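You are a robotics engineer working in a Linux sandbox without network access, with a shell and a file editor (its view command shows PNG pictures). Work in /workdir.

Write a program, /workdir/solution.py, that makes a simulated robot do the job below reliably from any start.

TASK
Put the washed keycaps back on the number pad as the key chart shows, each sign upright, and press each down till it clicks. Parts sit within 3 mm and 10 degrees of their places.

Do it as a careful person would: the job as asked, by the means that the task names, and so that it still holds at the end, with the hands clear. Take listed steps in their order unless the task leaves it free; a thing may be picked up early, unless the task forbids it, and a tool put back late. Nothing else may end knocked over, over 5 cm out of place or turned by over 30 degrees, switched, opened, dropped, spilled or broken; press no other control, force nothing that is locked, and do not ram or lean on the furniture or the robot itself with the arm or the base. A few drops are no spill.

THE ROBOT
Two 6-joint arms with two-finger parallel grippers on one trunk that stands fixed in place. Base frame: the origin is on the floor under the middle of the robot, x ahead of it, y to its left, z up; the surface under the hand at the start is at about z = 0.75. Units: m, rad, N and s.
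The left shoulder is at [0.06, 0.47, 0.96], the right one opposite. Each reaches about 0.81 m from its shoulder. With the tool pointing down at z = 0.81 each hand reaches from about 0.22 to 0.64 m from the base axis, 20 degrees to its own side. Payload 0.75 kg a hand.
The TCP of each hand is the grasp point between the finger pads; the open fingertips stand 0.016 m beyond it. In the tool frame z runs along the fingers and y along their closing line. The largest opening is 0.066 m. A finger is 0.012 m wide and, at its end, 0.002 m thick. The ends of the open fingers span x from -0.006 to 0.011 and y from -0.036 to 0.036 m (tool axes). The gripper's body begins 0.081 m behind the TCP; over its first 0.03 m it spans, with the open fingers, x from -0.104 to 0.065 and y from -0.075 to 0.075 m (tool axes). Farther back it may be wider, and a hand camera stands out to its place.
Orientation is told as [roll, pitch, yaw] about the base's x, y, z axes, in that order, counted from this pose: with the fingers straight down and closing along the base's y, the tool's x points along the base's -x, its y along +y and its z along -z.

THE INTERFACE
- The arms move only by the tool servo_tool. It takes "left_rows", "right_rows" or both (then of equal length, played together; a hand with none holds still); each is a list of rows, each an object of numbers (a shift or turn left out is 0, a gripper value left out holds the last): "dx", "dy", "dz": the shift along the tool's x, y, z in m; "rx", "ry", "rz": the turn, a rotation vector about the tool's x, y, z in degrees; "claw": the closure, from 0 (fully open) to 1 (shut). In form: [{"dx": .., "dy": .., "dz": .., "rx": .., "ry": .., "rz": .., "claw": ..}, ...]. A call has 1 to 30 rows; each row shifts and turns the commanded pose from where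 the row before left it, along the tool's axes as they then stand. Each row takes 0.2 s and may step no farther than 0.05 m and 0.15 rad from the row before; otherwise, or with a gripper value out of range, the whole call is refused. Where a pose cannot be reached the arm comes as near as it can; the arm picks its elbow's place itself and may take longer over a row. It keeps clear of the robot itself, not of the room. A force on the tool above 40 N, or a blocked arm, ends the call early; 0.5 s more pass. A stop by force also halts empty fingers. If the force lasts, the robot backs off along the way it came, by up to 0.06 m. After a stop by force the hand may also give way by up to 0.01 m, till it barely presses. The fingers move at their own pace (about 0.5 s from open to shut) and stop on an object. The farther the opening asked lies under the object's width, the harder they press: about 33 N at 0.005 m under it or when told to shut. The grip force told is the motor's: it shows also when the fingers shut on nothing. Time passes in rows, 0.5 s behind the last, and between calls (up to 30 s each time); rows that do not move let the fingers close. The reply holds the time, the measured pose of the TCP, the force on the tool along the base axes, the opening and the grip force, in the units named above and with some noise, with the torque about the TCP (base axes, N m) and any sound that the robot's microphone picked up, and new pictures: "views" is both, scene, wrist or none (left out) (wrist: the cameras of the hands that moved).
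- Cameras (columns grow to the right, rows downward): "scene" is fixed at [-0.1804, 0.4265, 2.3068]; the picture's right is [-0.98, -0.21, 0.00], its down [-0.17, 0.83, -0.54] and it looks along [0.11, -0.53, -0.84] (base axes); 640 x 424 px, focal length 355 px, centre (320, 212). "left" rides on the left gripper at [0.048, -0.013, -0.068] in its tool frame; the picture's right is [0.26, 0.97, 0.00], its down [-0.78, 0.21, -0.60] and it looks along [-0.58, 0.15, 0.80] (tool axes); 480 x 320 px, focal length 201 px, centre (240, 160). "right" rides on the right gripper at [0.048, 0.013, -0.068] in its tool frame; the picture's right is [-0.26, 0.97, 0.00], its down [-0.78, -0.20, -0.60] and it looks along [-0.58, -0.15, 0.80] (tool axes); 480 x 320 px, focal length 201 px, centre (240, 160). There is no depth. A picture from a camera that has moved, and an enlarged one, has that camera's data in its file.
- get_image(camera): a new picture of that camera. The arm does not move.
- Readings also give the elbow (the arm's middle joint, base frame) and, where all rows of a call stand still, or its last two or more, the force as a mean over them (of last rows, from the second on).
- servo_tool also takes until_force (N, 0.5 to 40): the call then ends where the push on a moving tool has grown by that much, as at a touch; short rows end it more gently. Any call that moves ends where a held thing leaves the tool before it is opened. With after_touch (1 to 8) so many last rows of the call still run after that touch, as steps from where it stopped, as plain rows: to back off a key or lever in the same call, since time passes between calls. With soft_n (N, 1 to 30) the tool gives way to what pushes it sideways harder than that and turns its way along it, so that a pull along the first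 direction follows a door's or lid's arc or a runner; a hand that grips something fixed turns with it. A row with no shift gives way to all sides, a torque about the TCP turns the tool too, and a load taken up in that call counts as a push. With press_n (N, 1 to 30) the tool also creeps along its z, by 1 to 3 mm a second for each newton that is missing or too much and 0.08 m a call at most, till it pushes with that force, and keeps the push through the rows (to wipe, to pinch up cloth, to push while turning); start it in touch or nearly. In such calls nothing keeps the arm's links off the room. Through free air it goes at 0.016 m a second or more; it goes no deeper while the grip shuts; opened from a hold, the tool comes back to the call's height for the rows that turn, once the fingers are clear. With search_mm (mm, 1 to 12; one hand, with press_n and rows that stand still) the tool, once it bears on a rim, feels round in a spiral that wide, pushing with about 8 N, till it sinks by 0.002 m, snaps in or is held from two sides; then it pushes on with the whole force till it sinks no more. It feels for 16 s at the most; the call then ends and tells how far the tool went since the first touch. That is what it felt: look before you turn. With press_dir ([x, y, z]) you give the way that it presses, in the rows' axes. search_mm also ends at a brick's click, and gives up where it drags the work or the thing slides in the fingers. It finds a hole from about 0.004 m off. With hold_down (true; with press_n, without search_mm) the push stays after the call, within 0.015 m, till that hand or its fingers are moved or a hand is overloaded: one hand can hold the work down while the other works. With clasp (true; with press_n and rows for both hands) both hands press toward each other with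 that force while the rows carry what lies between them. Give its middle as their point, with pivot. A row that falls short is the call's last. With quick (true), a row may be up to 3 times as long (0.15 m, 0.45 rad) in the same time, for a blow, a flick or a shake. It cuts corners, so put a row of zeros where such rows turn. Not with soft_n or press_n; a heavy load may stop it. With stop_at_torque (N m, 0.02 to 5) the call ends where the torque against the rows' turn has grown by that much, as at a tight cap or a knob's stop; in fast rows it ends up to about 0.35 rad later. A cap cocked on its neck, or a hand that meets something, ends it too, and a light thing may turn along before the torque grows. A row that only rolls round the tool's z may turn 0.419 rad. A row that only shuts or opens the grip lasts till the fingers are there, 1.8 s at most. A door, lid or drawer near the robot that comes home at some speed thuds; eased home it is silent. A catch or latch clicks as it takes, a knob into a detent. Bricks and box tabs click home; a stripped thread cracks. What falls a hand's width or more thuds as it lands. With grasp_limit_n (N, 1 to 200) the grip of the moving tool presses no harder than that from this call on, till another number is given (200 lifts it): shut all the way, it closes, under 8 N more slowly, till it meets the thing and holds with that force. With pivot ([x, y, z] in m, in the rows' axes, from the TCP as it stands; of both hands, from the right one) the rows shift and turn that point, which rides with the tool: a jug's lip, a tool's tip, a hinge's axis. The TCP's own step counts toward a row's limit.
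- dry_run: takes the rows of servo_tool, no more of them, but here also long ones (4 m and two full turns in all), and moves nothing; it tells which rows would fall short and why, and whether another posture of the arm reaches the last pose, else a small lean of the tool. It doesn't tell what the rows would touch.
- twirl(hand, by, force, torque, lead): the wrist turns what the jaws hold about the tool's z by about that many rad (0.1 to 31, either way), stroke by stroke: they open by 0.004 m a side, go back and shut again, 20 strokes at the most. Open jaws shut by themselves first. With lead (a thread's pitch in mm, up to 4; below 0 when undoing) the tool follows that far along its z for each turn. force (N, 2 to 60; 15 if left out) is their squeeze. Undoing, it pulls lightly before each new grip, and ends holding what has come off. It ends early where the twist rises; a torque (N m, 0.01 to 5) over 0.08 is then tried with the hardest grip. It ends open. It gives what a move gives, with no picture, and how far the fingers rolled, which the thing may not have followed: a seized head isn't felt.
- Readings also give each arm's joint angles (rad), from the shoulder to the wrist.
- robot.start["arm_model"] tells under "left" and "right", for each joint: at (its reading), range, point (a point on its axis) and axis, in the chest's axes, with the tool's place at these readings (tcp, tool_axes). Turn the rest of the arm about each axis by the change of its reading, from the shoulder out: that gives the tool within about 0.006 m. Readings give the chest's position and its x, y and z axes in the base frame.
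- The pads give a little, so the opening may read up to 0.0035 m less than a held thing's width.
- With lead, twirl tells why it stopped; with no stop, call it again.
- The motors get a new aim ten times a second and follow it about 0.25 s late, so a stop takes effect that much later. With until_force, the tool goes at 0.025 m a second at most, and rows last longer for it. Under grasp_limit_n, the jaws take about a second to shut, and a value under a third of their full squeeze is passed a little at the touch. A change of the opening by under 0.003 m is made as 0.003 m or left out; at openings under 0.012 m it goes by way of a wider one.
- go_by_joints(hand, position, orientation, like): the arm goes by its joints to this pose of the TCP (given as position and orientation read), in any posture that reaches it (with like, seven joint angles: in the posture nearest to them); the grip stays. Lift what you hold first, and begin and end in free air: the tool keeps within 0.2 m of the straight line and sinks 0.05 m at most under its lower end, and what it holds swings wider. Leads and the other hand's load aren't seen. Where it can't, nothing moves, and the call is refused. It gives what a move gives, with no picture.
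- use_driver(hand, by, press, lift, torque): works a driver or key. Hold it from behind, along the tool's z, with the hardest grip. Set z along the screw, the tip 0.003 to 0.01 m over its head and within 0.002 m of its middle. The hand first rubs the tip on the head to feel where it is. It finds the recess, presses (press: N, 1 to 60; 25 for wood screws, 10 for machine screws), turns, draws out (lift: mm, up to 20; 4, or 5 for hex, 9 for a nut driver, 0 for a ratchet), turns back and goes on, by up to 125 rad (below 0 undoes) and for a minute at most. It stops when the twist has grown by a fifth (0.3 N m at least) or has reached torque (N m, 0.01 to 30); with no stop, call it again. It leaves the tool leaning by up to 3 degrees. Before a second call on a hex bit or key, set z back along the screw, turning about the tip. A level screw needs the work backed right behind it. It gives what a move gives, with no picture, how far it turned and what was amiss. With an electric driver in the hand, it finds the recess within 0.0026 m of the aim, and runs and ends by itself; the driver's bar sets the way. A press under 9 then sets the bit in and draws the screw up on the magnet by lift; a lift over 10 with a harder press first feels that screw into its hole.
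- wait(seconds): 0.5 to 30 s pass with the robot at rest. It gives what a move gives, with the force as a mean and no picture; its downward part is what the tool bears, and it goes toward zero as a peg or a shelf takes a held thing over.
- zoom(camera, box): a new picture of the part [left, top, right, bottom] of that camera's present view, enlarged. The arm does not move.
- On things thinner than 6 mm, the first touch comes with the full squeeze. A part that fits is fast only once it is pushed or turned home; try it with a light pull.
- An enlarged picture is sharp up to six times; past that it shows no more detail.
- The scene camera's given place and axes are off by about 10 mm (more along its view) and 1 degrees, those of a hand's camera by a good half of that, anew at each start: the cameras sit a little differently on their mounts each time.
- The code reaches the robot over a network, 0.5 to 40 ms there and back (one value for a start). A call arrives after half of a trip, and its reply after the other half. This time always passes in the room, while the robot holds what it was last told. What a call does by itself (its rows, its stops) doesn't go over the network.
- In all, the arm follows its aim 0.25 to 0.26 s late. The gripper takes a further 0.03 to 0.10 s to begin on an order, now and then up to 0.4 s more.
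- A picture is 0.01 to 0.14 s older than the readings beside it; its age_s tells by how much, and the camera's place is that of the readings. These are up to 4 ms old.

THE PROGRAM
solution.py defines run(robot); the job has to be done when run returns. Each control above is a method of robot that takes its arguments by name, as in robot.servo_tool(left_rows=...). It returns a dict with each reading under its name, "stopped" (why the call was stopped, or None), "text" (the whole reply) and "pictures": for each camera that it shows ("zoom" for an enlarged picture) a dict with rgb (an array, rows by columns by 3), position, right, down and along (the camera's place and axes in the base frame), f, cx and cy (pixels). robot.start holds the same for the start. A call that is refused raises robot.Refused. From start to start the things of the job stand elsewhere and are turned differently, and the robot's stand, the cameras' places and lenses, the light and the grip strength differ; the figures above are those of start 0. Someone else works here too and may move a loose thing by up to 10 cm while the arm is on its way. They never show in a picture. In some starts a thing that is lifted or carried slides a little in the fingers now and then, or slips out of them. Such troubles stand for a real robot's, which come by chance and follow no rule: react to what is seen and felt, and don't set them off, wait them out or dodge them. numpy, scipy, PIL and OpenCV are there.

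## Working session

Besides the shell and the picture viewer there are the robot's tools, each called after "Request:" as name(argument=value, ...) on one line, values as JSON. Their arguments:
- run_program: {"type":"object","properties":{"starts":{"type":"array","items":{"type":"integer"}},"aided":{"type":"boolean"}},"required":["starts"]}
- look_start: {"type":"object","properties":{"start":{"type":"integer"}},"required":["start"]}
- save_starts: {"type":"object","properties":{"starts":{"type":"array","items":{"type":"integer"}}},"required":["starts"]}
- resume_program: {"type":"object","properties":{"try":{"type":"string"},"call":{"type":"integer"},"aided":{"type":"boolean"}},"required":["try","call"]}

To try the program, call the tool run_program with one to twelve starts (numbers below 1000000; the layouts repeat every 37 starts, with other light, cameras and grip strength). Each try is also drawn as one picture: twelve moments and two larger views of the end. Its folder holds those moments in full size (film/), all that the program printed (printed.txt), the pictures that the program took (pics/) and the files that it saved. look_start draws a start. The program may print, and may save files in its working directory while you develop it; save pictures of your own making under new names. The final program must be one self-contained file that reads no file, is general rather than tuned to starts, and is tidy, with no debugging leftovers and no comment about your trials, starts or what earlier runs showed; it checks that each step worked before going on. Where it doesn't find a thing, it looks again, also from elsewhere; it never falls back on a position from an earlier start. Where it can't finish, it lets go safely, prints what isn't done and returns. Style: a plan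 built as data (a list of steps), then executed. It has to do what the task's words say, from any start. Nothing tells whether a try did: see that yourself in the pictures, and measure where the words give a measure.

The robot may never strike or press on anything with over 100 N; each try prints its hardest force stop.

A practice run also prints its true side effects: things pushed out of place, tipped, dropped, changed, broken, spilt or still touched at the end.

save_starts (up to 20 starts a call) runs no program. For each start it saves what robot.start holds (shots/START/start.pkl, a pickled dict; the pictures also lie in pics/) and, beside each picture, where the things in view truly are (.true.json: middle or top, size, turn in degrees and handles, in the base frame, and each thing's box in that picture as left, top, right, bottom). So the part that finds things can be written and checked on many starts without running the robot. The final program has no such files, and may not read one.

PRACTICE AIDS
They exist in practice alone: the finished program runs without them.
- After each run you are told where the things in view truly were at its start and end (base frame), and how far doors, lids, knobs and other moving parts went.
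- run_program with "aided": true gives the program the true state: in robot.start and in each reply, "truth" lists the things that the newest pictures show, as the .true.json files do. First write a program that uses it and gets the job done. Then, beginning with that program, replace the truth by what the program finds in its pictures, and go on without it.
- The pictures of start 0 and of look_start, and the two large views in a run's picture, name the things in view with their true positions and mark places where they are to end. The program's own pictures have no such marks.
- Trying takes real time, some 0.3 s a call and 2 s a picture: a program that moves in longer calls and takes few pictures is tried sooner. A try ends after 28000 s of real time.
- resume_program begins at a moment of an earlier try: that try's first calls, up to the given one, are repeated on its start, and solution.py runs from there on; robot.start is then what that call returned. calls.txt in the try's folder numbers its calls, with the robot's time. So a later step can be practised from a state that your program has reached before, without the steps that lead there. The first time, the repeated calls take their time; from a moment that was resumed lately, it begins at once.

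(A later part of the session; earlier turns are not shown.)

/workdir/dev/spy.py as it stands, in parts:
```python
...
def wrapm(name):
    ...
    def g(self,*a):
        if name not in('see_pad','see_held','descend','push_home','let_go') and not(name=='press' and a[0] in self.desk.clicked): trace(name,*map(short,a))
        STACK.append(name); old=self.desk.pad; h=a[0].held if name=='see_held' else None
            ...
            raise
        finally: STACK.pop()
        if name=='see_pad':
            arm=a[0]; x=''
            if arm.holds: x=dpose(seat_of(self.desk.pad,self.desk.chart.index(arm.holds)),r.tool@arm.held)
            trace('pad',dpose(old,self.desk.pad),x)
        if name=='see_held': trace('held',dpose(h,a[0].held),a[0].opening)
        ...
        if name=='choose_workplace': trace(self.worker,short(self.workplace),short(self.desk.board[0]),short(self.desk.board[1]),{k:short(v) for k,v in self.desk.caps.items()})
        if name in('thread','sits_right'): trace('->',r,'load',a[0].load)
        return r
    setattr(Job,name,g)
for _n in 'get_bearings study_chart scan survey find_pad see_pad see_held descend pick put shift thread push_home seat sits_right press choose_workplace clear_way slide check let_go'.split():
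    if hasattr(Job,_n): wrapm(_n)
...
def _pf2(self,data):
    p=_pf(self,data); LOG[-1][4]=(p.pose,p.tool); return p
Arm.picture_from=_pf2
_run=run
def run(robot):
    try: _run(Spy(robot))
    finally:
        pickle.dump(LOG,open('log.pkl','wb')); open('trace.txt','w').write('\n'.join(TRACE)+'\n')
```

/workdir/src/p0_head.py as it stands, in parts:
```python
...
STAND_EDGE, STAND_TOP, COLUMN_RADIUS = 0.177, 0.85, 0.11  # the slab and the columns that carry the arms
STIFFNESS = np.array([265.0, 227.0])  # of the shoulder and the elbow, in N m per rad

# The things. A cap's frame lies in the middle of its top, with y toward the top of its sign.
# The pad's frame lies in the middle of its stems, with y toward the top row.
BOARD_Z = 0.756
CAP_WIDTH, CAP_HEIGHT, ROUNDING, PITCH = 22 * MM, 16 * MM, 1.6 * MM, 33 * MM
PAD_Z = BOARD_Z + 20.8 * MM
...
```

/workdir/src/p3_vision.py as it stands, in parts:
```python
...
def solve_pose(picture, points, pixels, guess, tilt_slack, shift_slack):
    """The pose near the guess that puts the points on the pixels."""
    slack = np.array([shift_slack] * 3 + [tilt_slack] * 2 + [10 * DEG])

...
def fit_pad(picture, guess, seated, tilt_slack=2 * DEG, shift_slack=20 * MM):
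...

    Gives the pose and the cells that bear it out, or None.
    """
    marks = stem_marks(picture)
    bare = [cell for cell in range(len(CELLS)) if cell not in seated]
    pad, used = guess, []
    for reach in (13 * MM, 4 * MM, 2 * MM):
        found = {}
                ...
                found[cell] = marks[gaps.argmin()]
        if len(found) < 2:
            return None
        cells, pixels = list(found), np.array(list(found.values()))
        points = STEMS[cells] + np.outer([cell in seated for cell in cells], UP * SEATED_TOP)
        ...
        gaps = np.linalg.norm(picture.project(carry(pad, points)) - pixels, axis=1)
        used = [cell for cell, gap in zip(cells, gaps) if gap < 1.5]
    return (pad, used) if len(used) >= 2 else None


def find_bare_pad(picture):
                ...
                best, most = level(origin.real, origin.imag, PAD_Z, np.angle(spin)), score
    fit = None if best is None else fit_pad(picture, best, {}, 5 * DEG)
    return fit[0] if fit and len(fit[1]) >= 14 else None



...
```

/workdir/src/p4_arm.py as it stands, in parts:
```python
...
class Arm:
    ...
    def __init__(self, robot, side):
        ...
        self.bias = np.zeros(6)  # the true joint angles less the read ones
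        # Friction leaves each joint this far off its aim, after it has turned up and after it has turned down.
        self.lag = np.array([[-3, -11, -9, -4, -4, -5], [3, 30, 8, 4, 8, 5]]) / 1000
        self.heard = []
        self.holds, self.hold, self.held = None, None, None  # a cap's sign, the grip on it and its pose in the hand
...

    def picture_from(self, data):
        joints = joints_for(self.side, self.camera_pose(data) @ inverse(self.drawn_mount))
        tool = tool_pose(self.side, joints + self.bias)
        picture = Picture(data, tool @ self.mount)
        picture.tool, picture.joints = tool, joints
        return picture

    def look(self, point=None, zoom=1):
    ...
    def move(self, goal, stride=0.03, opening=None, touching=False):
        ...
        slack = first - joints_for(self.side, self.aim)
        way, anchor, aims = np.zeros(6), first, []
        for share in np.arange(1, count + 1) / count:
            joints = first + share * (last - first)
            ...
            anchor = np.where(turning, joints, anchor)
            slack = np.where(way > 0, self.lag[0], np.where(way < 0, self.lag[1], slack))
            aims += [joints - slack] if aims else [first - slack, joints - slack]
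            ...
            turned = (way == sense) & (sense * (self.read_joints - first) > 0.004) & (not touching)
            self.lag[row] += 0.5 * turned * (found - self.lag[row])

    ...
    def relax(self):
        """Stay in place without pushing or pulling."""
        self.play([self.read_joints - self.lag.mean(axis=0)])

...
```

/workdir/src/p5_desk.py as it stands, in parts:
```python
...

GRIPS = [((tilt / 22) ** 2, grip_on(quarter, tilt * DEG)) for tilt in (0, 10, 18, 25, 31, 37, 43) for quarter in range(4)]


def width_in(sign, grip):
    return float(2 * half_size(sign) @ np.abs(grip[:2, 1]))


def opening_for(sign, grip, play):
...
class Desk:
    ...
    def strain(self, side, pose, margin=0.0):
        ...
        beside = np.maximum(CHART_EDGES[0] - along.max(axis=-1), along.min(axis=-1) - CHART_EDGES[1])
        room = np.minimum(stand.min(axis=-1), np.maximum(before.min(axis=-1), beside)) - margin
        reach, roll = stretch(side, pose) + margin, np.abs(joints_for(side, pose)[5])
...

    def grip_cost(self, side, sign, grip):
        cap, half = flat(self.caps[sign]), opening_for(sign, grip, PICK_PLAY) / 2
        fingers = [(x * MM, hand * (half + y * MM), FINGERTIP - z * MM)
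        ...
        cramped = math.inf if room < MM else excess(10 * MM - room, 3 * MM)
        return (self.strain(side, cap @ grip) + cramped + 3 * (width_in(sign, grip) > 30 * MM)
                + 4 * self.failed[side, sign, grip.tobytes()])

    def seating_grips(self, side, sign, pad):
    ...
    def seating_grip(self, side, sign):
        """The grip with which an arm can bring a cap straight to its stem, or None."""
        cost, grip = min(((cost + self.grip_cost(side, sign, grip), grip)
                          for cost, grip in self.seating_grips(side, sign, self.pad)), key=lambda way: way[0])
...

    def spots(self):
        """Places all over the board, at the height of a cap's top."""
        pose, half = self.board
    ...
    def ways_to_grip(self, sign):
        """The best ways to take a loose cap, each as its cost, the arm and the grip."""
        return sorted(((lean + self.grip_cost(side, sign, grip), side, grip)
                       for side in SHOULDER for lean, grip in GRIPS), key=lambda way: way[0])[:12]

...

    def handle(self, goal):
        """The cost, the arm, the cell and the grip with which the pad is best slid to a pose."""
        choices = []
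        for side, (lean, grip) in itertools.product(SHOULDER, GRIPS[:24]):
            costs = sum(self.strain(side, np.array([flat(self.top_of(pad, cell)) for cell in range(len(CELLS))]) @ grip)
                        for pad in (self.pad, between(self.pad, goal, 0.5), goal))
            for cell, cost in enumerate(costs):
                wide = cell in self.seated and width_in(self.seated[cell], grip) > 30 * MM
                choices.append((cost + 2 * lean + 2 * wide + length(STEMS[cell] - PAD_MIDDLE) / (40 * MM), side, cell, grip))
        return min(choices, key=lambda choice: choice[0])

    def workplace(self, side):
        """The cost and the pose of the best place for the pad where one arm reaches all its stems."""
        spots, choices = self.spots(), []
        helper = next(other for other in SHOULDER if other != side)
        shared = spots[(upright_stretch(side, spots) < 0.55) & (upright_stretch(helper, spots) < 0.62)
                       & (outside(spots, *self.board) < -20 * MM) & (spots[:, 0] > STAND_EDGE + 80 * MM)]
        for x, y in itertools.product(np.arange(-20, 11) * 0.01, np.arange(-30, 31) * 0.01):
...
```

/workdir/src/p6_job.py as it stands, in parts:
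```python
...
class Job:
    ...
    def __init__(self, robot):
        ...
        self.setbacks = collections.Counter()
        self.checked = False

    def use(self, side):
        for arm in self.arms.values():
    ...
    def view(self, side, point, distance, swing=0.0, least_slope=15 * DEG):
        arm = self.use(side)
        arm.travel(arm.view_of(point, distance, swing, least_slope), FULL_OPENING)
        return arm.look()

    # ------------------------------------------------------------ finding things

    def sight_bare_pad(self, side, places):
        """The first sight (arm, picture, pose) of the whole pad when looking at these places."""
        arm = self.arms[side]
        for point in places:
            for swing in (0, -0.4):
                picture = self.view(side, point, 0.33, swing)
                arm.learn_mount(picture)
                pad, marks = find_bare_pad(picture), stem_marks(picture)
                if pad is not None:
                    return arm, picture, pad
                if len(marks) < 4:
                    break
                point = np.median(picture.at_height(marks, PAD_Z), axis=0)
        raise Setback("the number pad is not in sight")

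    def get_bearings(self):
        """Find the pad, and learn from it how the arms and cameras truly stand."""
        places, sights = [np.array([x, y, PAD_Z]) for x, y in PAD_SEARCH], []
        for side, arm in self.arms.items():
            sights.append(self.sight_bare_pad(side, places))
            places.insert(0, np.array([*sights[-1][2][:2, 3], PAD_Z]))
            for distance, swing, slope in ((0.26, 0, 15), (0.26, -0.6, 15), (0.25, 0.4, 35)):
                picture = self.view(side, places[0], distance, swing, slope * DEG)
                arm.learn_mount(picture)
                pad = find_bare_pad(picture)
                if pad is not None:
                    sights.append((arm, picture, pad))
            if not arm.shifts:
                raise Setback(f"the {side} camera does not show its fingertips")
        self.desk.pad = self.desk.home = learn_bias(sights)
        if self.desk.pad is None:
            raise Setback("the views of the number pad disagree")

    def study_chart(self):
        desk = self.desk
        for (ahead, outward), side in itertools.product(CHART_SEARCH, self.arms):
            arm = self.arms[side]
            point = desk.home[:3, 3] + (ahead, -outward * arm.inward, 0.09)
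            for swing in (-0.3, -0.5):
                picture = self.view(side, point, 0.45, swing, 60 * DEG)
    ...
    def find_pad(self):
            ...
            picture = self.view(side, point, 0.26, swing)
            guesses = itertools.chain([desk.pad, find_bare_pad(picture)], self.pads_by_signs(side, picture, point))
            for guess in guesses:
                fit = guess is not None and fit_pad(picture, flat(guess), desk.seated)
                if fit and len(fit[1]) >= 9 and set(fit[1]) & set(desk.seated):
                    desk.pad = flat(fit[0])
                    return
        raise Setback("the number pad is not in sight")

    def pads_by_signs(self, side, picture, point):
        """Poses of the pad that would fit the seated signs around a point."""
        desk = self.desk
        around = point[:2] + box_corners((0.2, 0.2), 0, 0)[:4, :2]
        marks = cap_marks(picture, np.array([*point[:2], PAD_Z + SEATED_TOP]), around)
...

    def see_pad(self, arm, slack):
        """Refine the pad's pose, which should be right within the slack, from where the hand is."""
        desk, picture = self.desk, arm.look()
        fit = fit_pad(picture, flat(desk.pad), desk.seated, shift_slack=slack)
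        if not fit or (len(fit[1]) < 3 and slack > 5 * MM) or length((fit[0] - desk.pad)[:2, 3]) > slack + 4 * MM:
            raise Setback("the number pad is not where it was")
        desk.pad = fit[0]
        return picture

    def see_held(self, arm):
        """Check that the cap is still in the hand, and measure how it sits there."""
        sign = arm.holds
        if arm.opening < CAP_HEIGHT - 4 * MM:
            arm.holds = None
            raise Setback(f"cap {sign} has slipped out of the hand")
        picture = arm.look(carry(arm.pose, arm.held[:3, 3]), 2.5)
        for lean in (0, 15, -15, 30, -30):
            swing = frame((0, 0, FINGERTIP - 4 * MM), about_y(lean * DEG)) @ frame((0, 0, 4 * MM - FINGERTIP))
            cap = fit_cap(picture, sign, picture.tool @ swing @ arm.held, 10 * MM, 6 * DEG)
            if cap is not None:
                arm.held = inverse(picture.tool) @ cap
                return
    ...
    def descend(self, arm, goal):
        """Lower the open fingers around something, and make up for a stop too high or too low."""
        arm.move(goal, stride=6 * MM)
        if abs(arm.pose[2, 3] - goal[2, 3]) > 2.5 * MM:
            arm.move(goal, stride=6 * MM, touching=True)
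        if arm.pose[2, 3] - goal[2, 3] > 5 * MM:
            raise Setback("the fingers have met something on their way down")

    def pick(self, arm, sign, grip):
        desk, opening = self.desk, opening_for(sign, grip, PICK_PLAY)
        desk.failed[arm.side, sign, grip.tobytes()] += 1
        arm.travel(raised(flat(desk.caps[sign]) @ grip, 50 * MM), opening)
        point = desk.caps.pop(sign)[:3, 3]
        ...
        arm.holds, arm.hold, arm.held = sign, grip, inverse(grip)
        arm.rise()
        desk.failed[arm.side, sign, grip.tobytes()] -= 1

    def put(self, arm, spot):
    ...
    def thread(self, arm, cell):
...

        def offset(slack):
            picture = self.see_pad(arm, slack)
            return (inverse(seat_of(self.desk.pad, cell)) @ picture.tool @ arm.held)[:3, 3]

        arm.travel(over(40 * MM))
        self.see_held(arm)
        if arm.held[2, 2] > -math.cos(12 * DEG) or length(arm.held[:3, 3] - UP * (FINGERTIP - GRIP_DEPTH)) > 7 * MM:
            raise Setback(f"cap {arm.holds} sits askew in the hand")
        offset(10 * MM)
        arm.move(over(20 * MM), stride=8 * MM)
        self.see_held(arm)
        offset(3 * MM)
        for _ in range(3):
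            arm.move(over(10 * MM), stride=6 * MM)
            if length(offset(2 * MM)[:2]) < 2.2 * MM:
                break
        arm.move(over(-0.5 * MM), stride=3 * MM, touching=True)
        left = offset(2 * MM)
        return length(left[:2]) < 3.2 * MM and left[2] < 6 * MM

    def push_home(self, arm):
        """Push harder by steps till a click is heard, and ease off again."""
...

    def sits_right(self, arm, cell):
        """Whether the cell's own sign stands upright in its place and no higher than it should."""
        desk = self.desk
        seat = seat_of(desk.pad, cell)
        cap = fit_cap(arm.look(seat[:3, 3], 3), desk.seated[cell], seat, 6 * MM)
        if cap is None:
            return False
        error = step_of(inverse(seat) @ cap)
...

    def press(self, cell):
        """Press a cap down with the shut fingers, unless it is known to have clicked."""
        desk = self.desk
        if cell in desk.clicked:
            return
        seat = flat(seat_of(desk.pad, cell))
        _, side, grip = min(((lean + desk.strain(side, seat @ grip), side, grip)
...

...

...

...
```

```bash
cd /workdir/dev; cat > fr4.py <<'E'
from lib import *
M=pickle.load(open('moves.pkl','rb'))
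B=np.array([[-2,-12,-7,0,-4,-4],[2,24,8,2,4,3.]]); S=np.array([[0,31,-25,0,22,0],[12,89,-25,0,24,0.]])
for use,gain in ((0,.5),(1,.5),(1,.3),(1,.15),(1,0),(1,.7)):
    L={};E=[[] for _ in range(6)];P=[]
    for m in M:
        if 'slide' in m['tag'] or 'push' in m['tag'] or m['P'][2,3]<.803 and 'descend' not in m['tag'] or len(m['A'])<4: continue
        lag=L.setdefault((m['s'],m['side']),B.copy()); r=length(wrist_of(m['side'],m['P'])[:2])-.4
        err=np.zeros(6)
        for j in range(6):
            A=m['A'][:,j]
            for row,d in enumerate((1,-1)):
                if d*(m['q'][j]-m['q0'][j])>.004 and np.all(d*np.diff(A[-4:])>-1e-6) and d*(A[-2]-A[-3])>2e-4:
                    e=(m['q'][j]-A[-1])*1e3-lag[row,j]-use*S[row,j]*r; err[j]=e
                    lag[row,j]+=gain*e*('descend' not in m['tag'] or 1)
                    if 'pick' in m['tag'] or 'thread' in m['tag']: E[j].append(e)
        if ('pick' in m['tag'] or 'thread' in m['tag']) and m['P'][2,3]<.83: P.append((m['P']-tool_pose(m['side'],m['q']-err/1e3))[:3,3]*1e3)
    P=np.array(P); h=np.hypot(*P[:,:2].T)
    print(use,gain,[round(float(np.sqrt(np.mean(np.square(e)))),1) for e in E],len(P),'xy',np.percentile(h,[50,90,99,100]).round(1),'z',np.percentile(P[:,2],[0,1,10,50,90,99,100]).round(1))
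E
python3 fr4.py; cd ..; grep -B7 -A1 "met something" runs/015_start{4,19}/trace.txt | cut -c1-150 | grep -v "pad \[" | head -30
```

```text
0 0.5 [2.9, 6.8, 6.6, 6.5, 5.7, 5.9] 1173 xy [1.2 2.9 4.9 6.9] z [-16.  -12.6  -2.5   0.1   2.    3.8  11.1]
1 0.5 [2.9, 3.8, 6.3, 6.5, 5.4, 5.9] 1173 xy [1.1 2.5 4.8 6.4] z [-6.9 -4.6 -2.2 -0.1  1.5  3.3 10.3]
1 0.3 [2.7, 3.6, 6.0, 6.3, 5.1, 5.6] 1173 xy [1.  2.3 4.  5.9] z [-5.9 -3.8 -1.9 -0.1  1.4  3.   9.4]
1 0.15 [2.6, 3.5, 5.9, 6.4, 5.0, 5.5] 1173 xy [1.  2.2 3.8 6. ] z [-5.8 -3.4 -1.8 -0.1  1.3  2.9  8.1]
1 0 [3.0, 4.9, 7.4, 8.3, 6.1, 6.3] 1173 xy [1.2 2.8 4.7 7.5] z [-10.4  -5.   -2.5  -0.    2.    4.1   8. ]
1 0.7 [3.1, 4.1, 6.7, 6.9, 5.8, 6.4] 1173 xy [1.1 2.8 5.3 7.7] z [-8.6 -5.4 -2.4 -0.1  1.7  4.1 10.7]
runs/015_start4/trace.txt- 378 shift 7
runs/015_start4/trace.txt- 379 .pick l 7 <0,0,8,y0,t0>
runs/015_start4/trace.txt- 384 ..desc [-1.4 -1.5  0.8  0.1  0.1  0. ] 0.527
runs/015_start4/trace.txt- 388 .held [-1.   0.   2.9 -0.6 -0.1 -0.5] 0.0211
runs/015_start4/trace.txt- 388 .put l <321,7,772,y-90,t0>
runs/015_start4/trace.txt- 394 seat 7
runs/015_start4/trace.txt- 395 .pick r 7 <0,0,8,y0,t0>
runs/015_start4/trace.txt: 402 ...SETBACK the fingers have met something on their way down
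runs/015_start4/trace.txt- 405 find_pad
--
runs/015_start4/trace.txt- 482 shift NUM
runs/015_start4/trace.txt- 483 .pick l NUM <0,0,8,y0,t0>
runs/015_start4/trace.txt- 488 ..desc [-2.9  0.1  1.1  0.1 -0.3  0. ] 0.406
runs/015_start4/trace.txt- 492 .held [ 0.   2.7  1.8  0.8  0.8 -0.3] 0.0211
runs/015_start4/trace.txt- 492 .put l <321,7,772,y0,t0>
runs/015_start4/trace.txt- 498 seat NUM
runs/015_start4/trace.txt- 499 .pick r NUM <0,0,8,y0,t0>
runs/015_start4/trace.txt: 506 ...SETBACK the fingers have met something on their way down
runs/015_start4/trace.txt- 509 find_pad
--
runs/015_start19/trace.txt- 525 .-> True load 6.6
runs/015_start19/trace.txt- 526 ..HEARD snap None
runs/015_start19/trace.txt- 529 shift /
runs/015_start19/trace.txt- 530 .pick r / <-0,-5,7,y90,t25>
runs/015_start19/trace.txt: 536 ...SETBACK the fingers have met something on their way down
runs/015_start19/trace.txt- 542 find_pad
```

```bash
cd /workdir/dev; cat > /tmp/e1.py <<'E'
import sys; sys.path.insert(0,'/workdir/dev')
from ed import *
# ---- arm: posture-dependent lag
sub('0','''STIFFNESS = np.array([265.0, 227.0])  # of the shoulder and the elbow, in N m per rad
''','''STIFFNESS = np.array([265.0, 227.0])  # of the shoulder and the elbow, in N m per rad
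# Friction leaves each joint this far off its aim after it has turned up, and after it has turned down.
# That holds with the wrist 0.4 m out from the shoulder, and grows by so much for each metre more.
LAG = np.array([[-2, -12, -7, 0, -4, -4], [2, 24, 8, 2, 4, 3]]) / 1000
LAG_GROWTH = np.array([[0, 31, -25, 0, 22, 0], [12, 89, -25, 0, 24, 0]]) / 1000
''')
between('4','        # Friction leaves each joint','        self.heard = []','        self.lag = LAG.copy()\n')
sub('4','''    def picture_from(self, data):
        joints = joints_for(self.side, self.camera_pose(data) @ inverse(self.drawn_mount))
        tool = tool_pose(self.side, joints + self.bias)
        picture = Picture(data, tool @ self.mount)
        picture.tool, picture.joints = tool, joints
        return picture
''','''    def lag_at(self, pose):
        return self.lag + LAG_GROWTH * (length(wrist_of(self.side, pose)[:2]) - 0.4)

    def picture_from(self, data):
        self.read_pose = self.camera_pose(data) @ inverse(self.drawn_mount)
        self.read_joints = joints_for(self.side, self.read_pose)
        picture = Picture(data, self.pose @ self.mount)
        picture.tool, picture.joints = self.pose, self.read_joints
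        return picture
''')
sub('4','''        way, anchor, aims = np.zeros(6), first, []
''','''        lag, way, anchor, aims = self.lag_at(goal), np.zeros(6), first, []
''')
sub('4','np.where(way > 0, self.lag[0], np.where(way < 0, self.lag[1], slack))','np.where(way > 0, lag[0], np.where(way < 0, lag[1], slack))')
sub('4','self.lag[row] += 0.5 * turned * (found - self.lag[row])','self.lag[row] += 0.2 * turned * (found - lag[row])')
sub('4','self.read_joints - self.lag.mean(axis=0)','self.read_joints - self.lag_at(self.pose).mean(axis=0)')
# ---- vision
sub('3','slack = np.array([shift_slack] * 3 + [tilt_slack] * 2 + [10 * DEG])','slack = np.array([shift_slack] * 3 + [tilt_slack] * 2 + [shift_slack / (3 * PITCH)])')
sub('3','''    Gives the pose and the cells that bear it out, or None.
''','''    Gives the pose and the cells that bear it out.
''')
sub('3','''        if len(found) < 2:
            return None
''','''        if not found:
            return guess, set()
''')
sub('3','''        used = [cell for cell, gap in zip(cells, gaps) if gap < 1.5]
    return (pad, used) if len(used) >= 2 else None
''','''    return pad, {cell for cell, gap in zip(cells, gaps) if gap < 1.5}
''')
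sub('3','    pad, used = guess, []\n','    pad = guess\n')
sub('3','''    fit = None if best is None else fit_pad(picture, best, {}, 5 * DEG)
    return fit[0] if fit and len(fit[1]) >= 14 else None

''','''    if best is None:
        return None
    pad, cells = fit_pad(picture, best, {}, 5 * DEG)
    return pad if len(cells) >= 14 else None
''')
# ---- desk
between('5','GRIPS = [','\n\n\ndef width_in','''# The grips with their costs: upright, leaning toward the camera, and leaning away from it.
GRIPS = [((tilt / 22) ** 2 + 4 * (tilt < 0), grip_on(quarter, tilt * DEG))
         for tilt in (0, 10, 18, 25, 31, 37, 43, -12, -22) for quarter in range(4)]''')
between('5','        room = np.minimum(stand.min','\n    def grip_cost','''        to_stand, to_chart = stand.min(axis=-1) - margin, np.maximum(before.min(axis=-1), beside) - margin
        reach, roll = stretch(side, pose) + margin, np.abs(joints_for(side, pose)[5]) + 20 * margin
        cost = (excess(reach - 0.53, 0.03) + excess(30 * MM - np.minimum(to_stand, to_chart), 11 * MM)
                + 0.05 * roll + excess(roll - 2.6, 0.2))
        return np.where((reach > FULL_STRETCH) | (to_stand < -12 * MM) | (to_chart < -3 * MM) | (roll > 2.97), np.inf, cost)
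''')
sub('5','''        return (self.strain(side, cap @ grip) + cramped + 3 * (width_in(sign, grip) > 30 * MM)
                + 4 * self.failed[side, sign, grip.tobytes()])
''','''        return self.strain(side, cap @ grip) + cramped + 3 * (width_in(sign, grip) > 30 * MM)

    def distrust(self, side, sign, grip):
        return 4 * self.failed[side, sign, grip.tobytes()]
''')
between('5','        cost, grip = min(((cost + self.grip_cost','\n    def spots','''        cap = self.caps[sign]
        ways = [(cost + self.grip_cost(side, sign, grip), grip) for cost, grip in self.seating_grips(side, sign, self.pad)
                if stretch(side, cap @ grip) < EASY_STRETCH + 15 * MM and not is_tipped(cap)]
        ways = [(cost + self.distrust(side, sign, grip), grip) for cost, grip in ways if cost < 10]
        return min(ways, key=lambda way: way[0])[1] if ways else None
''')
sub('5','((lean + self.grip_cost(side, sign, grip), side, grip)\n','((lean + self.grip_cost(side, sign, grip) + self.distrust(side, sign, grip), side, grip)\n')
between('5','    def handle(self, goal):','\n    def workplace','''    def handle(self, goal):
        """The cost, the arm, the cell and the grip with which the pad is best slid to a pose."""
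        way, levers = (inverse(self.pad) @ goal)[:3, 3], STEMS - PAD_MIDDLE
        ahead = levers @ way / max(length(way), MM)
        askance = np.linalg.norm(levers, axis=1) - 0.8 * ahead  # makes the pad turn about the grip
        choices = []
        for side, (lean, grip) in itertools.product(SHOULDER, GRIPS[:24]):
            costs = sum(self.strain(side, np.array([flat(self.top_of(pad, cell)) for cell in range(len(CELLS))]) @ grip)
                        for pad in (self.pad, between(self.pad, goal, 0.5), goal))
            for cell, cost in enumerate(costs + 2 * lean):
                if cell in self.clicked:
                    cost += length(levers[cell]) / (40 * MM) + 2 * (width_in(self.seated[cell], grip) > 30 * MM)
                else:
                    cost += askance[cell] / (10 * MM) + 10 * bool(self.clicked)
                choices.append((cost, side, cell, grip))
        return min(choices, key=lambda choice: choice[0])
''')
# ---- job
sub('6','''                fit = guess is not None and fit_pad(picture, flat(guess), desk.seated)
                if fit and len(fit[1]) >= 9 and set(fit[1]) & set(desk.seated):
                    desk.pad = flat(fit[0])
                    return
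''','''                pad, cells = fit_pad(picture, flat(guess), desk.seated)
                if len(cells) >= 9 and cells & set(desk.seated):
                    desk.pad = flat(pad)
                    return
''')
sub('6','''            guesses = itertools.chain([desk.pad, find_bare_pad(picture)], self.pads_by_signs(side, picture, point))
            for guess in guesses:
''','''            for guess in self.likely_pads(side, picture, point):
''')
sub('6','''    def pads_by_signs(self, side, picture, point):
        """Poses of the pad that would fit the seated signs around a point."""
        desk = self.desk
''','''    def likely_pads(self, side, picture, point):
        """Poses that the pad may have: its last one, and those that fit the stems or the signs around a point."""
        desk = self.desk
        yield from (pad for pad in (desk.pad, find_bare_pad(picture)) if pad is not None)
''')
between('6','    def see_pad(self, arm, slack):','    def see_held','''    def see_pad(self, arm, slack):
        """Refine the pad's pose, which should be right within the slack, from where the hand is.

        Tells whether the picture bore it out; a small correction needs less to be seen than a large one.
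        """
        desk, rough = self.desk, slack > 5 * MM
        pad, cells = fit_pad(arm.look(), flat(desk.pad) if rough else desk.pad, desk.seated, shift_slack=slack)
        if len(cells) < (3 if rough else 1) or length((pad - desk.pad)[:2, 3]) > slack + 4 * MM:
            return False
        desk.pad = pad
        return True

    def hover(self, arm, over, opening=None):
        """Bring the hand over a place on the pad, and as high as it takes to see the pad from there."""
        for height in (40 * MM, 65 * MM, 100 * MM):
            arm.travel(over(height), opening)
            if self.see_pad(arm, 12 * MM):
                return
        raise Setback("the number pad is not where it was")

''')
sub('6','''        arm.move(goal, stride=6 * MM)
        if abs(arm.pose''','''        if length((arm.pose - goal)[:2, 3]) > 3 * MM:
            arm.move(raised(goal, 14 * MM), stride=6 * MM)
        arm.move(goal, stride=6 * MM)
        if abs(arm.pose''')
sub('6','''            raise Setback("the fingers have met something on their way down")
''','''            raise Setback("the fingers have met something on their way down")
        arm.relax()
''')
sub('6','''        arm.rise()
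        desk.failed[arm.side, sign, grip.tobytes()] -= 1
''','''        arm.rise()
''')
sub('6','''        desk.failed[arm.side, sign, grip.tobytes()] += 1
        arm.travel(raised(flat(desk.caps''','''        self.attempt = arm.side, sign, grip.tobytes()
        arm.travel(raised(flat(desk.caps''')
sub('6','''        self.checked = False

''','''        self.attempt = None  # the arm, the cap and the grip of the last pick
        self.checked = False

''')
between('6','        def offset(slack):','    def push_home','''        def offset(slack):
            self.see_pad(arm, slack)
            return (inverse(seat_of(self.desk.pad, cell)) @ arm.pose @ arm.held)[:3, 3]

        self.hover(arm, over)
        self.see_held(arm)
        aside, depth = abs(arm.held[0, 3]), FINGERTIP - arm.held[2, 3]
        if arm.held[2, 2] > -math.cos(12 * DEG) or aside > 7 * MM or depth < 3 * MM:
            raise Setback(f"cap {arm.holds} sits askew in the hand")
        arm.move(over(20 * MM), stride=8 * MM)
        self.see_held(arm)
        offset(3 * MM)
        for _ in range(3):
            arm.move(over(10 * MM), stride=6 * MM)
            if length(offset(2 * MM)[:2]) < 2.2 * MM:
                break
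        arm.move(over(-0.5 * MM), stride=3 * MM, touching=True)
        left = offset(2 * MM)
        return length(left[:2]) < 3.2 * MM and left[2] < 6 * MM

''')
between('6','    def sits_right(self, arm, cell):','    def press','''    def sits_right(self, arm, cell):
        """Whether a close look shows the cell's own sign upright in its place."""
        seat = seat_of(self.desk.pad, cell)
        cap, likeness = match_sign(arm.look(seat[:3, 3], 3), self.desk.seated[cell], seat, 6 * MM)
        return likeness > 0.8 and length((cap - seat)[:3, 3]) < 3 * MM

''')
between('6','    def press(self, cell):','    # ------------------------------------------------------------ moving the pad','''    def press(self, cell):
        """Press a cap down with the shut fingers."""
        desk = self.desk
        seat = flat(seat_of(desk.pad, cell))
        cost, side, grip = min(((lean + desk.strain(side, seat @ grip), side, grip)
                                for side in SHOULDER for lean, grip in GRIPS), key=lambda choice: choice[0])
        if cost == math.inf:
            raise Setback(f"cap {desk.seated[cell]} cannot be reached")
        arm = self.use(side)

        def over(height):
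            return seat_of(desk.pad, cell) @ frame(UP * (height + GRIP_DEPTH)) @ grip

        self.hover(arm, over, CAP_WIDTH + 2 * PAD_PLAY)
        if fit_cap(arm.look(seat[:3, 3], 3), desk.seated[cell], seat_of(desk.pad, cell), 6 * MM) is None:
            raise Setback(f"cap {desk.seated.pop(cell)} is not on its stem")
        arm.move(over(12 * MM), stride=8 * MM, opening=0)
        arm.heard.clear()
        arm.move(over(-MM), stride=3 * MM, touching=True)
        self.push_home(arm)
        arm.move(over(20 * MM), stride=0.012)
        self.hover(arm, over, CAP_WIDTH + 2 * PAD_PLAY)
        if not (self.has_clicked(arm) or self.sits_right(arm, cell)):
            raise Setback(f"cap {desk.seated[cell]} does not go down")
        desk.clicked.add(cell)

''')
sub('6','for side in ([self.worker] if self.desk.seated else SHOULDER)}','for side in SHOULDER if self.worker in (None, side)}')
between('6','        arm = self.use(side)\n        width = width_in','    def let_go','''        arm = self.use(side)
        width = width_in(desk.seated[cell], grip) if cell in desk.seated else CAP_WIDTH
        opening = min(width + 2 * PAD_PLAY, FULL_OPENING)

        def over(height):
            return raised(flat(desk.top_of(desk.pad, cell)) @ grip, height)

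        self.hover(arm, over, opening)
        arm.move(over(14 * MM), stride=0.01)
        self.see_pad(arm, 3 * MM)
        self.descend(arm, over(0))
        arm.heard.clear()
        arm.grip(0)
        self.checked = False
        self.drag(arm, goal, cell in desk.seated)
        arm.relax()
        arm.grip(opening)
        arm.rise()
        if "pop" in arm.heard:
            desk.clicked.discard(cell)
        self.hover(arm, over)
        if not is_near(desk.pad, goal, 20 * MM, 10 * DEG if cell in desk.seated else math.inf):
            raise Setback("the number pad has not come along")

    def drag(self, arm, goal, turning):
        """Lead the gripped pad to a pose in short legs. A bare stem gives too little hold to turn the pad."""
        desk = self.desk
        for _ in range(14):
            if arm.opening < 3 * MM:
                raise Setback("the fingers have lost the pad")
            self.see_pad(arm, 10 * MM)
            pad, start = flat(desk.pad), arm.pose
            end = level(*goal[:2, 3], pad[2, 3], yaw_of(goal if turning else pad))
            if is_near(pad, end, 7 * MM, 4 * DEG):
                return
            leg = between(pad, end, 50 * MM / max(length((end - pad)[:2, 3]), 50 * MM))
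            arm.move(leg @ inverse(pad) @ start, stride=8 * MM, touching=True)
            desk.pad = arm.pose @ inverse(start) @ desk.pad

    def fetch_pad(self):
        """Slide the pad to its workplace, which is chosen anew if the pad has turned on the way."""
        self.slide(self.workplace)
        if not is_near(self.desk.pad, self.workplace, 20 * MM, 5 * DEG):
            self.choose_workplace()
        if not self.pad_at(self.workplace):
            raise Setback("the number pad has turned away from its workplace")

    def pad_at(self, place):
        return is_near(self.desk.pad, place, 20 * MM, 10 * DEG)

    # ------------------------------------------------------------ the whole

    def check(self):
        """Look at the seated caps; one that does not sit right has to be pressed or seated again."""
        desk = self.desk
        doubtful = set(desk.seated)
        for swing in (0, -0.6, 0.5):
            if doubtful:
                picture = self.view(self.nearer_side(desk.pad[:3, 3]), desk.pad[:3, 3], 0.24, swing)
                pad, cells = fit_pad(picture, flat(desk.pad), desk.seated)
                if len(cells) < 6:
                    raise Setback("the number pad is not where it was")
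                desk.pad = pad
                doubtful = {cell for cell in doubtful - cells if not self.sits_right(self.busy, cell)}
        desk.clicked -= doubtful
        if doubtful:
            raise Setback(f"these caps do not look right: {' '.join(desk.seated[cell] for cell in doubtful)}")
        self.checked = True

    def worth_trying(self, subject):
        return self.setbacks[subject] < MOST_SETBACKS and (subject == "home" or self.setbacks.total() < 8 * MOST_SETBACKS)

    def plan(self):
        """The steps that are left, each as its subject, its action and the action's arguments."""
        desk = self.desk
        if self.workplace is None:
            steps = ([("bearings", self.get_bearings)] * (desk.home is None)
                     + [("chart", self.study_chart)] * (desk.chart is None)
                     + [("board", self.survey), ("board", self.choose_workplace)])
            return steps if self.worth_trying(steps[0][0]) else []
        loose = [sign for sign in desk.chart if sign not in desk.seated.values()]
        loose.sort(key=lambda sign: (sign not in desk.caps, self.setbacks[sign] > 1,
                                     length(desk.caps.get(sign, desk.pad)[:3, 3] - SHOULDER[self.worker])))
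        steps = [(sign, self.press, cell) for cell, sign in desk.seated.items() if cell not in desk.clicked]
        steps += [(sign, action, sign) for sign in loose for action in (self.fetch, self.seat)]
        steps = [step for step in steps if self.worth_trying(step[0])]
        if steps and not self.pad_at(self.workplace):
            steps = [("way", self.clear_way), ("way", self.fetch_pad)] + steps
        if steps or not self.pad_at(desk.home):
            steps += [("check", self.check), ("home", self.slide, desk.home), ("check", self.check)]
        elif not self.checked:
            steps += [("check", self.check)]
        return [step for step in steps if self.worth_trying(step[0])]

''')
sub('6','''        desk = self.desk
        cost, side, cell, grip = desk.handle(goal)
''','''        desk = self.desk
        if is_near(desk.pad, goal, 10 * MM, 5 * DEG):
            return
        cost, side, cell, grip = desk.handle(goal)
''')
sub('6','''    def recovery(self):
        """The steps after a setback: free the hands, and look again at the pad and at where it happened."""
''','''    def recovery(self, subject):
        """The steps after a setback: free the hands, and look again at the pad and at where it happened."""
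        self.setbacks[subject] += 1
        self.desk.failed[self.attempt] += 1
''')
between('6','    while job.setbacks.total() < 30','    for step in [("hands"','''    while steps := job.plan():
        subject = execute(job, steps, robot)
        for step in job.recovery(subject) if subject else ():
            execute(job, [step], robot)
''')
E
python3 /tmp/e1.py; cd ..; grep -n "picture.tool\|fit_pad(" src/*.py
```

```text
src/p3_vision.py:296:def fit_pad(picture, guess, seated, tilt_slack=2 * DEG, shift_slack=20 * MM):
src/p3_vision.py:341:    pad, cells = fit_pad(picture, best, {}, 5 * DEG)
src/p4_arm.py:48:        picture.tool, picture.joints = self.pose, self.read_joints
src/p4_arm.py:169:        picture.pose = picture.tool @ self.mount
src/p6_job.py:165:                pad, cells = fit_pad(picture, flat(guess), desk.seated)
src/p6_job.py:189:        pad, cells = fit_pad(arm.look(), flat(desk.pad) if rough else desk.pad, desk.seated, shift_slack=slack)
src/p6_job.py:212:            cap = fit_cap(picture, sign, picture.tool @ swing @ arm.held, 10 * MM, 6 * DEG)
src/p6_job.py:214:                arm.held = inverse(picture.tool) @ cap
src/p6_job.py:476:                pad, cells = fit_pad(picture, flat(desk.pad), desk.seated)
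```

```bash
cd /workdir/dev; cat > /tmp/e2.py <<'E'
import sys; sys.path.insert(0,'/workdir/dev')
from ed import *
sub('6','''        self.hover(arm, over)
        if not is_near(desk.pad, goal, 20 * MM, 10 * DEG if cell in desk.seated else math.inf):
            raise Setback("the number pad has not come along")
''','''        self.hover(arm, over)
''')
sub('6','''            raise Setback("the number pad has turned away from its workplace")
''','''            raise Setback("the number pad has not come to its workplace")

    def return_pad(self):
        self.slide(self.desk.home)
        if not self.pad_at(self.desk.home):
            raise Setback("the number pad has not come back to its place")
''')
between('6','        if steps or not self.pad_at(desk.home):','        return [step for step','''        away = steps or not self.pad_at(desk.home)
        if steps or not self.checked:
            steps = steps + [("check", self.check)]
        if away and self.worth_trying("home"):
            steps = steps + [("home", self.return_pad), ("check", self.check)]
''')
sub('6','''        doubtful = set(desk.seated)
''','''        doubtful = set() if self.checked else set(desk.seated)
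''')
sub('6','''        arm.heard.clear()
        if not any(self.thread''','''        arm.heard.clear()
        self.checked = False
        if not any(self.thread''')
sub('6','''        arm.heard.clear()
        arm.move(over(-MM)''','''        arm.heard.clear()
        self.checked = False
        arm.move(over(-MM)''')
sub('6','''            cap = fit_cap(picture, sign, picture.tool @ swing @ arm.held, 10 * MM, 6 * DEG)
            if cap is not None:
                arm.held = inverse(picture.tool) @ cap
''','''            cap = fit_cap(picture, sign, arm.pose @ swing @ arm.held, 10 * MM, 6 * DEG)
            if cap is not None:
                arm.held = inverse(arm.pose) @ cap
''')
sub('4','picture.tool, picture.joints = self.pose, self.read_joints','picture.joints = self.read_joints')
sub('4','picture.pose = picture.tool @ self.mount','picture.pose = self.pose @ self.mount')
sub('/workdir/dev/spy.py',"r.tool@arm.held)\n            trace('pad',","arm.pose@arm.held)\n            trace('pad' if r else 'NOPAD',")
sub('/workdir/dev/spy.py',"LOG[-1][4]=(p.pose,p.tool)","LOG[-1][4]=(p.pose,self.pose)")
sub('/workdir/dev/spy.py'," and not(name=='press' and a[0] in self.desk.clicked)","")
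sub('/workdir/dev/spy.py',"choose_workplace clear_way slide check","choose_workplace clear_way slide drag check")
sub('/workdir/dev/spy.py',"        if name in('thread'","        if name=='slide': trace('slid',short(self.desk.pad))\n        if name in('thread'")
sub('/workdir/dev/spy.py',"    finally:\n        pickle","    finally:\n        builtins.print('calls',len(LOG),'clock',round(time.time()-T0))\n        pickle")
sub('/workdir/dev/spy.py',"def run(robot):\n","def run(robot):\n    T0=time.time()\n")
E
python3 /tmp/e2.py; cd ..; dev/build.sh dev/spy.py; python3 -c "import ast;ast.parse(open('solution.py').read())"; cd dev; (python3 plantest.py $(seq 0 18) > /tmp/p1 2>&1 & python3 plantest.py $(seq 19 36) > /tmp/p2 2>&1; wait); cat /tmp/p1 /tmp/p2 | cut -c1-110
```

```text
0 n17 r 21/7 d=[-10 -12] r=0.559 hr14/10 clear 1 fetch 9 tilt 31 0.561 back r7/25 12s
1 n16 r 21/8 d=[-10 -16] r=0.536 hr14/10 clear 3 fetch 9 tilt 37 0.558 back r7/25 12s
2 n17 r 10/7 d=[-10 -12] r=0.555 hr14/10 clear 1 fetch 9 tilt 18 0.532 back r7/25 11s
3 n17 l 7/22 d=[-10  13] r=0.536 hl9/10 clear 3 fetch 9 tilt 31 0.554 back l8/25 12s
4 n16 r 11/7 d=[ -9 -11] r=0.561 hr3/10 clear 1 fetch 9 tilt 18 0.529 back r8/25 11s
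5 n17 r 10/8 d=[-10 -12] r=0.555 hr14/10 clear 2 fetch 9 tilt 18 0.532 back r7/25 13s
6 n17 r 22/8 d=[-10 -16] r=0.536 hr14/10 clear 3 fetch 10 tilt 37 0.558 back r7/25 16s
7 n17 r 16/10 d=[-10 -20] r=0.542 hr14/18 clear 3 fetch 11 tilt 25 0.550 back r8/31 16s
8 n16 l 4/8 d=[-5  5] r=0.551 hl7/0 clear 1 fetch 7 tilt 0 0.485 back l5/10 11s
9 n17 r 14/5 d=[-10 -10] r=0.534 hr14/0 clear 1 fetch 9 tilt 25 0.550 back r7/18 13s
10 n17 r 21/4 d=[-9 -6] r=0.535 hr8/0 clear 1 fetch 9 tilt 31 0.556 back r4/18 12s
11 n17 r 6/4 d=[ -4 -11] r=0.534 hr8/10 clear 1 fetch 10 tilt 31 0.516 back r7/10 12s
12 n16 l 4/8 d=[-10   5] r=0.551 hl10/0 clear 0 fetch 8 tilt 0 0.511 back l5/18 10s
13 n17 l 11/16 d=[-10  18] r=0.536 hl9/10 clear 5 fetch 9 tilt 18 0.548 back l7/25 14s
14 n17 r 11/8 d=[ -9 -12] r=0.555 hr13/10 clear 2 fetch 9 tilt 18 0.534 back r7/25 11s
15 n16 r 10/7 d=[-10 -12] r=0.555 hr14/10 clear 1 fetch 9 tilt 18 0.532 back r7/25 11s
16 n16 l 7/12 d=[-10  12] r=0.534 hl9/0 clear 3 fetch 8 tilt 10 0.533 back l8/18 11s
17 n17 r 11/3 d=[-7 -8] r=0.533 hr8/0 clear 1 fetch 10 tilt 25 0.536 back r7/10 11s
18 n17 r 12/3 d=[-7 -8] r=0.533 hr8/0 clear 1 fetch 11 tilt 18 0.536 back r7/10 12s
19 n17 l 7/22 d=[-10  13] r=0.536 hl9/10 clear 3 fetch 8 tilt 31 0.564 back l8/25 12s
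20 n16 r 12/8 d=[ -9 -16] r=0.535 hr3/10 clear 3 fetch 9 tilt 18 0.532 back r8/25 13s
21 n16 l 6/6 d=[-9 13] r=0.534 hl9/10 clear 2 fetch 8 tilt 10 0.519 back r13/18 11s
22 n17 l 2/12 d=[-8  4] r=0.534 hl7/0 clear 0 fetch 8 tilt 25 0.533 back l5/10 9s
23 n16 r 11/3 d=[-8 -4] r=0.549 hr8/0 clear 0 fetch 9 tilt 10 0.542 back r4/10 11s
24 n17 l 9/25 d=[-10  13] r=0.549 hl2/10 clear 4 fetch 9 tilt 25 0.550 back l7/25 14s
25 n17 l 11/16 d=[-8 19] r=0.535 hl9/10 clear 5 fetch 10 tilt 18 0.543 back l8/25 17s
26 n17 r 10/8 d=[-10 -12] r=0.555 hr14/10 clear 2 fetch 9 tilt 18 0.532 back r7/25 14s
27 n17 r 10/8 d=[-10 -12] r=0.555 hr14/10 clear 2 fetch 9 tilt 18 0.532 back r7/25 14s
28 n17 r 14/5 d=[-10 -10] r=0.534 hr14/0 clear 1 fetch 10 tilt 25 0.550 back r7/18 14s
29 n17 l 11/16 d=[-10  18] r=0.536 hl9/10 clear 5 fetch 9 tilt 25 0.548 back l7/25 15s
30 n17 r 21/3 d=[-10  -4] r=0.541 hr11/0 clear 0 fetch 9 tilt 31 0.556 back r4/18 10s
31 n17 l 7/10 d=[-10  12] r=0.534 hl9/0 clear 3 fetch 8 tilt 18 0.549 back l8/18 12s
32 n17 l 2/11 d=[-9  4] r=0.531 hl7/0 clear 0 fetch 7 tilt 10 0.544 back l5/10 9s
33 n17 r 11/8 d=[-10 -11] r=0.562 hr14/10 clear 1 fetch 10 tilt 18 0.534 back r7/25 12s
34 n17 l 5/6 d=[-10   5] r=0.551 hl10/0 clear 1 fetch 8 tilt 0 0.524 back l5/18 11s
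35 n17 l 11/18 d=[-10  18] r=0.536 hl9/10 clear 5 fetch 9 tilt 18 0.548 back l7/25 13s
36 n16 r 14/11 d=[-10 -19] r=0.539 hr14/10 clear 3 fetch 10 tilt 25 0.543 back r8/25 12s
```

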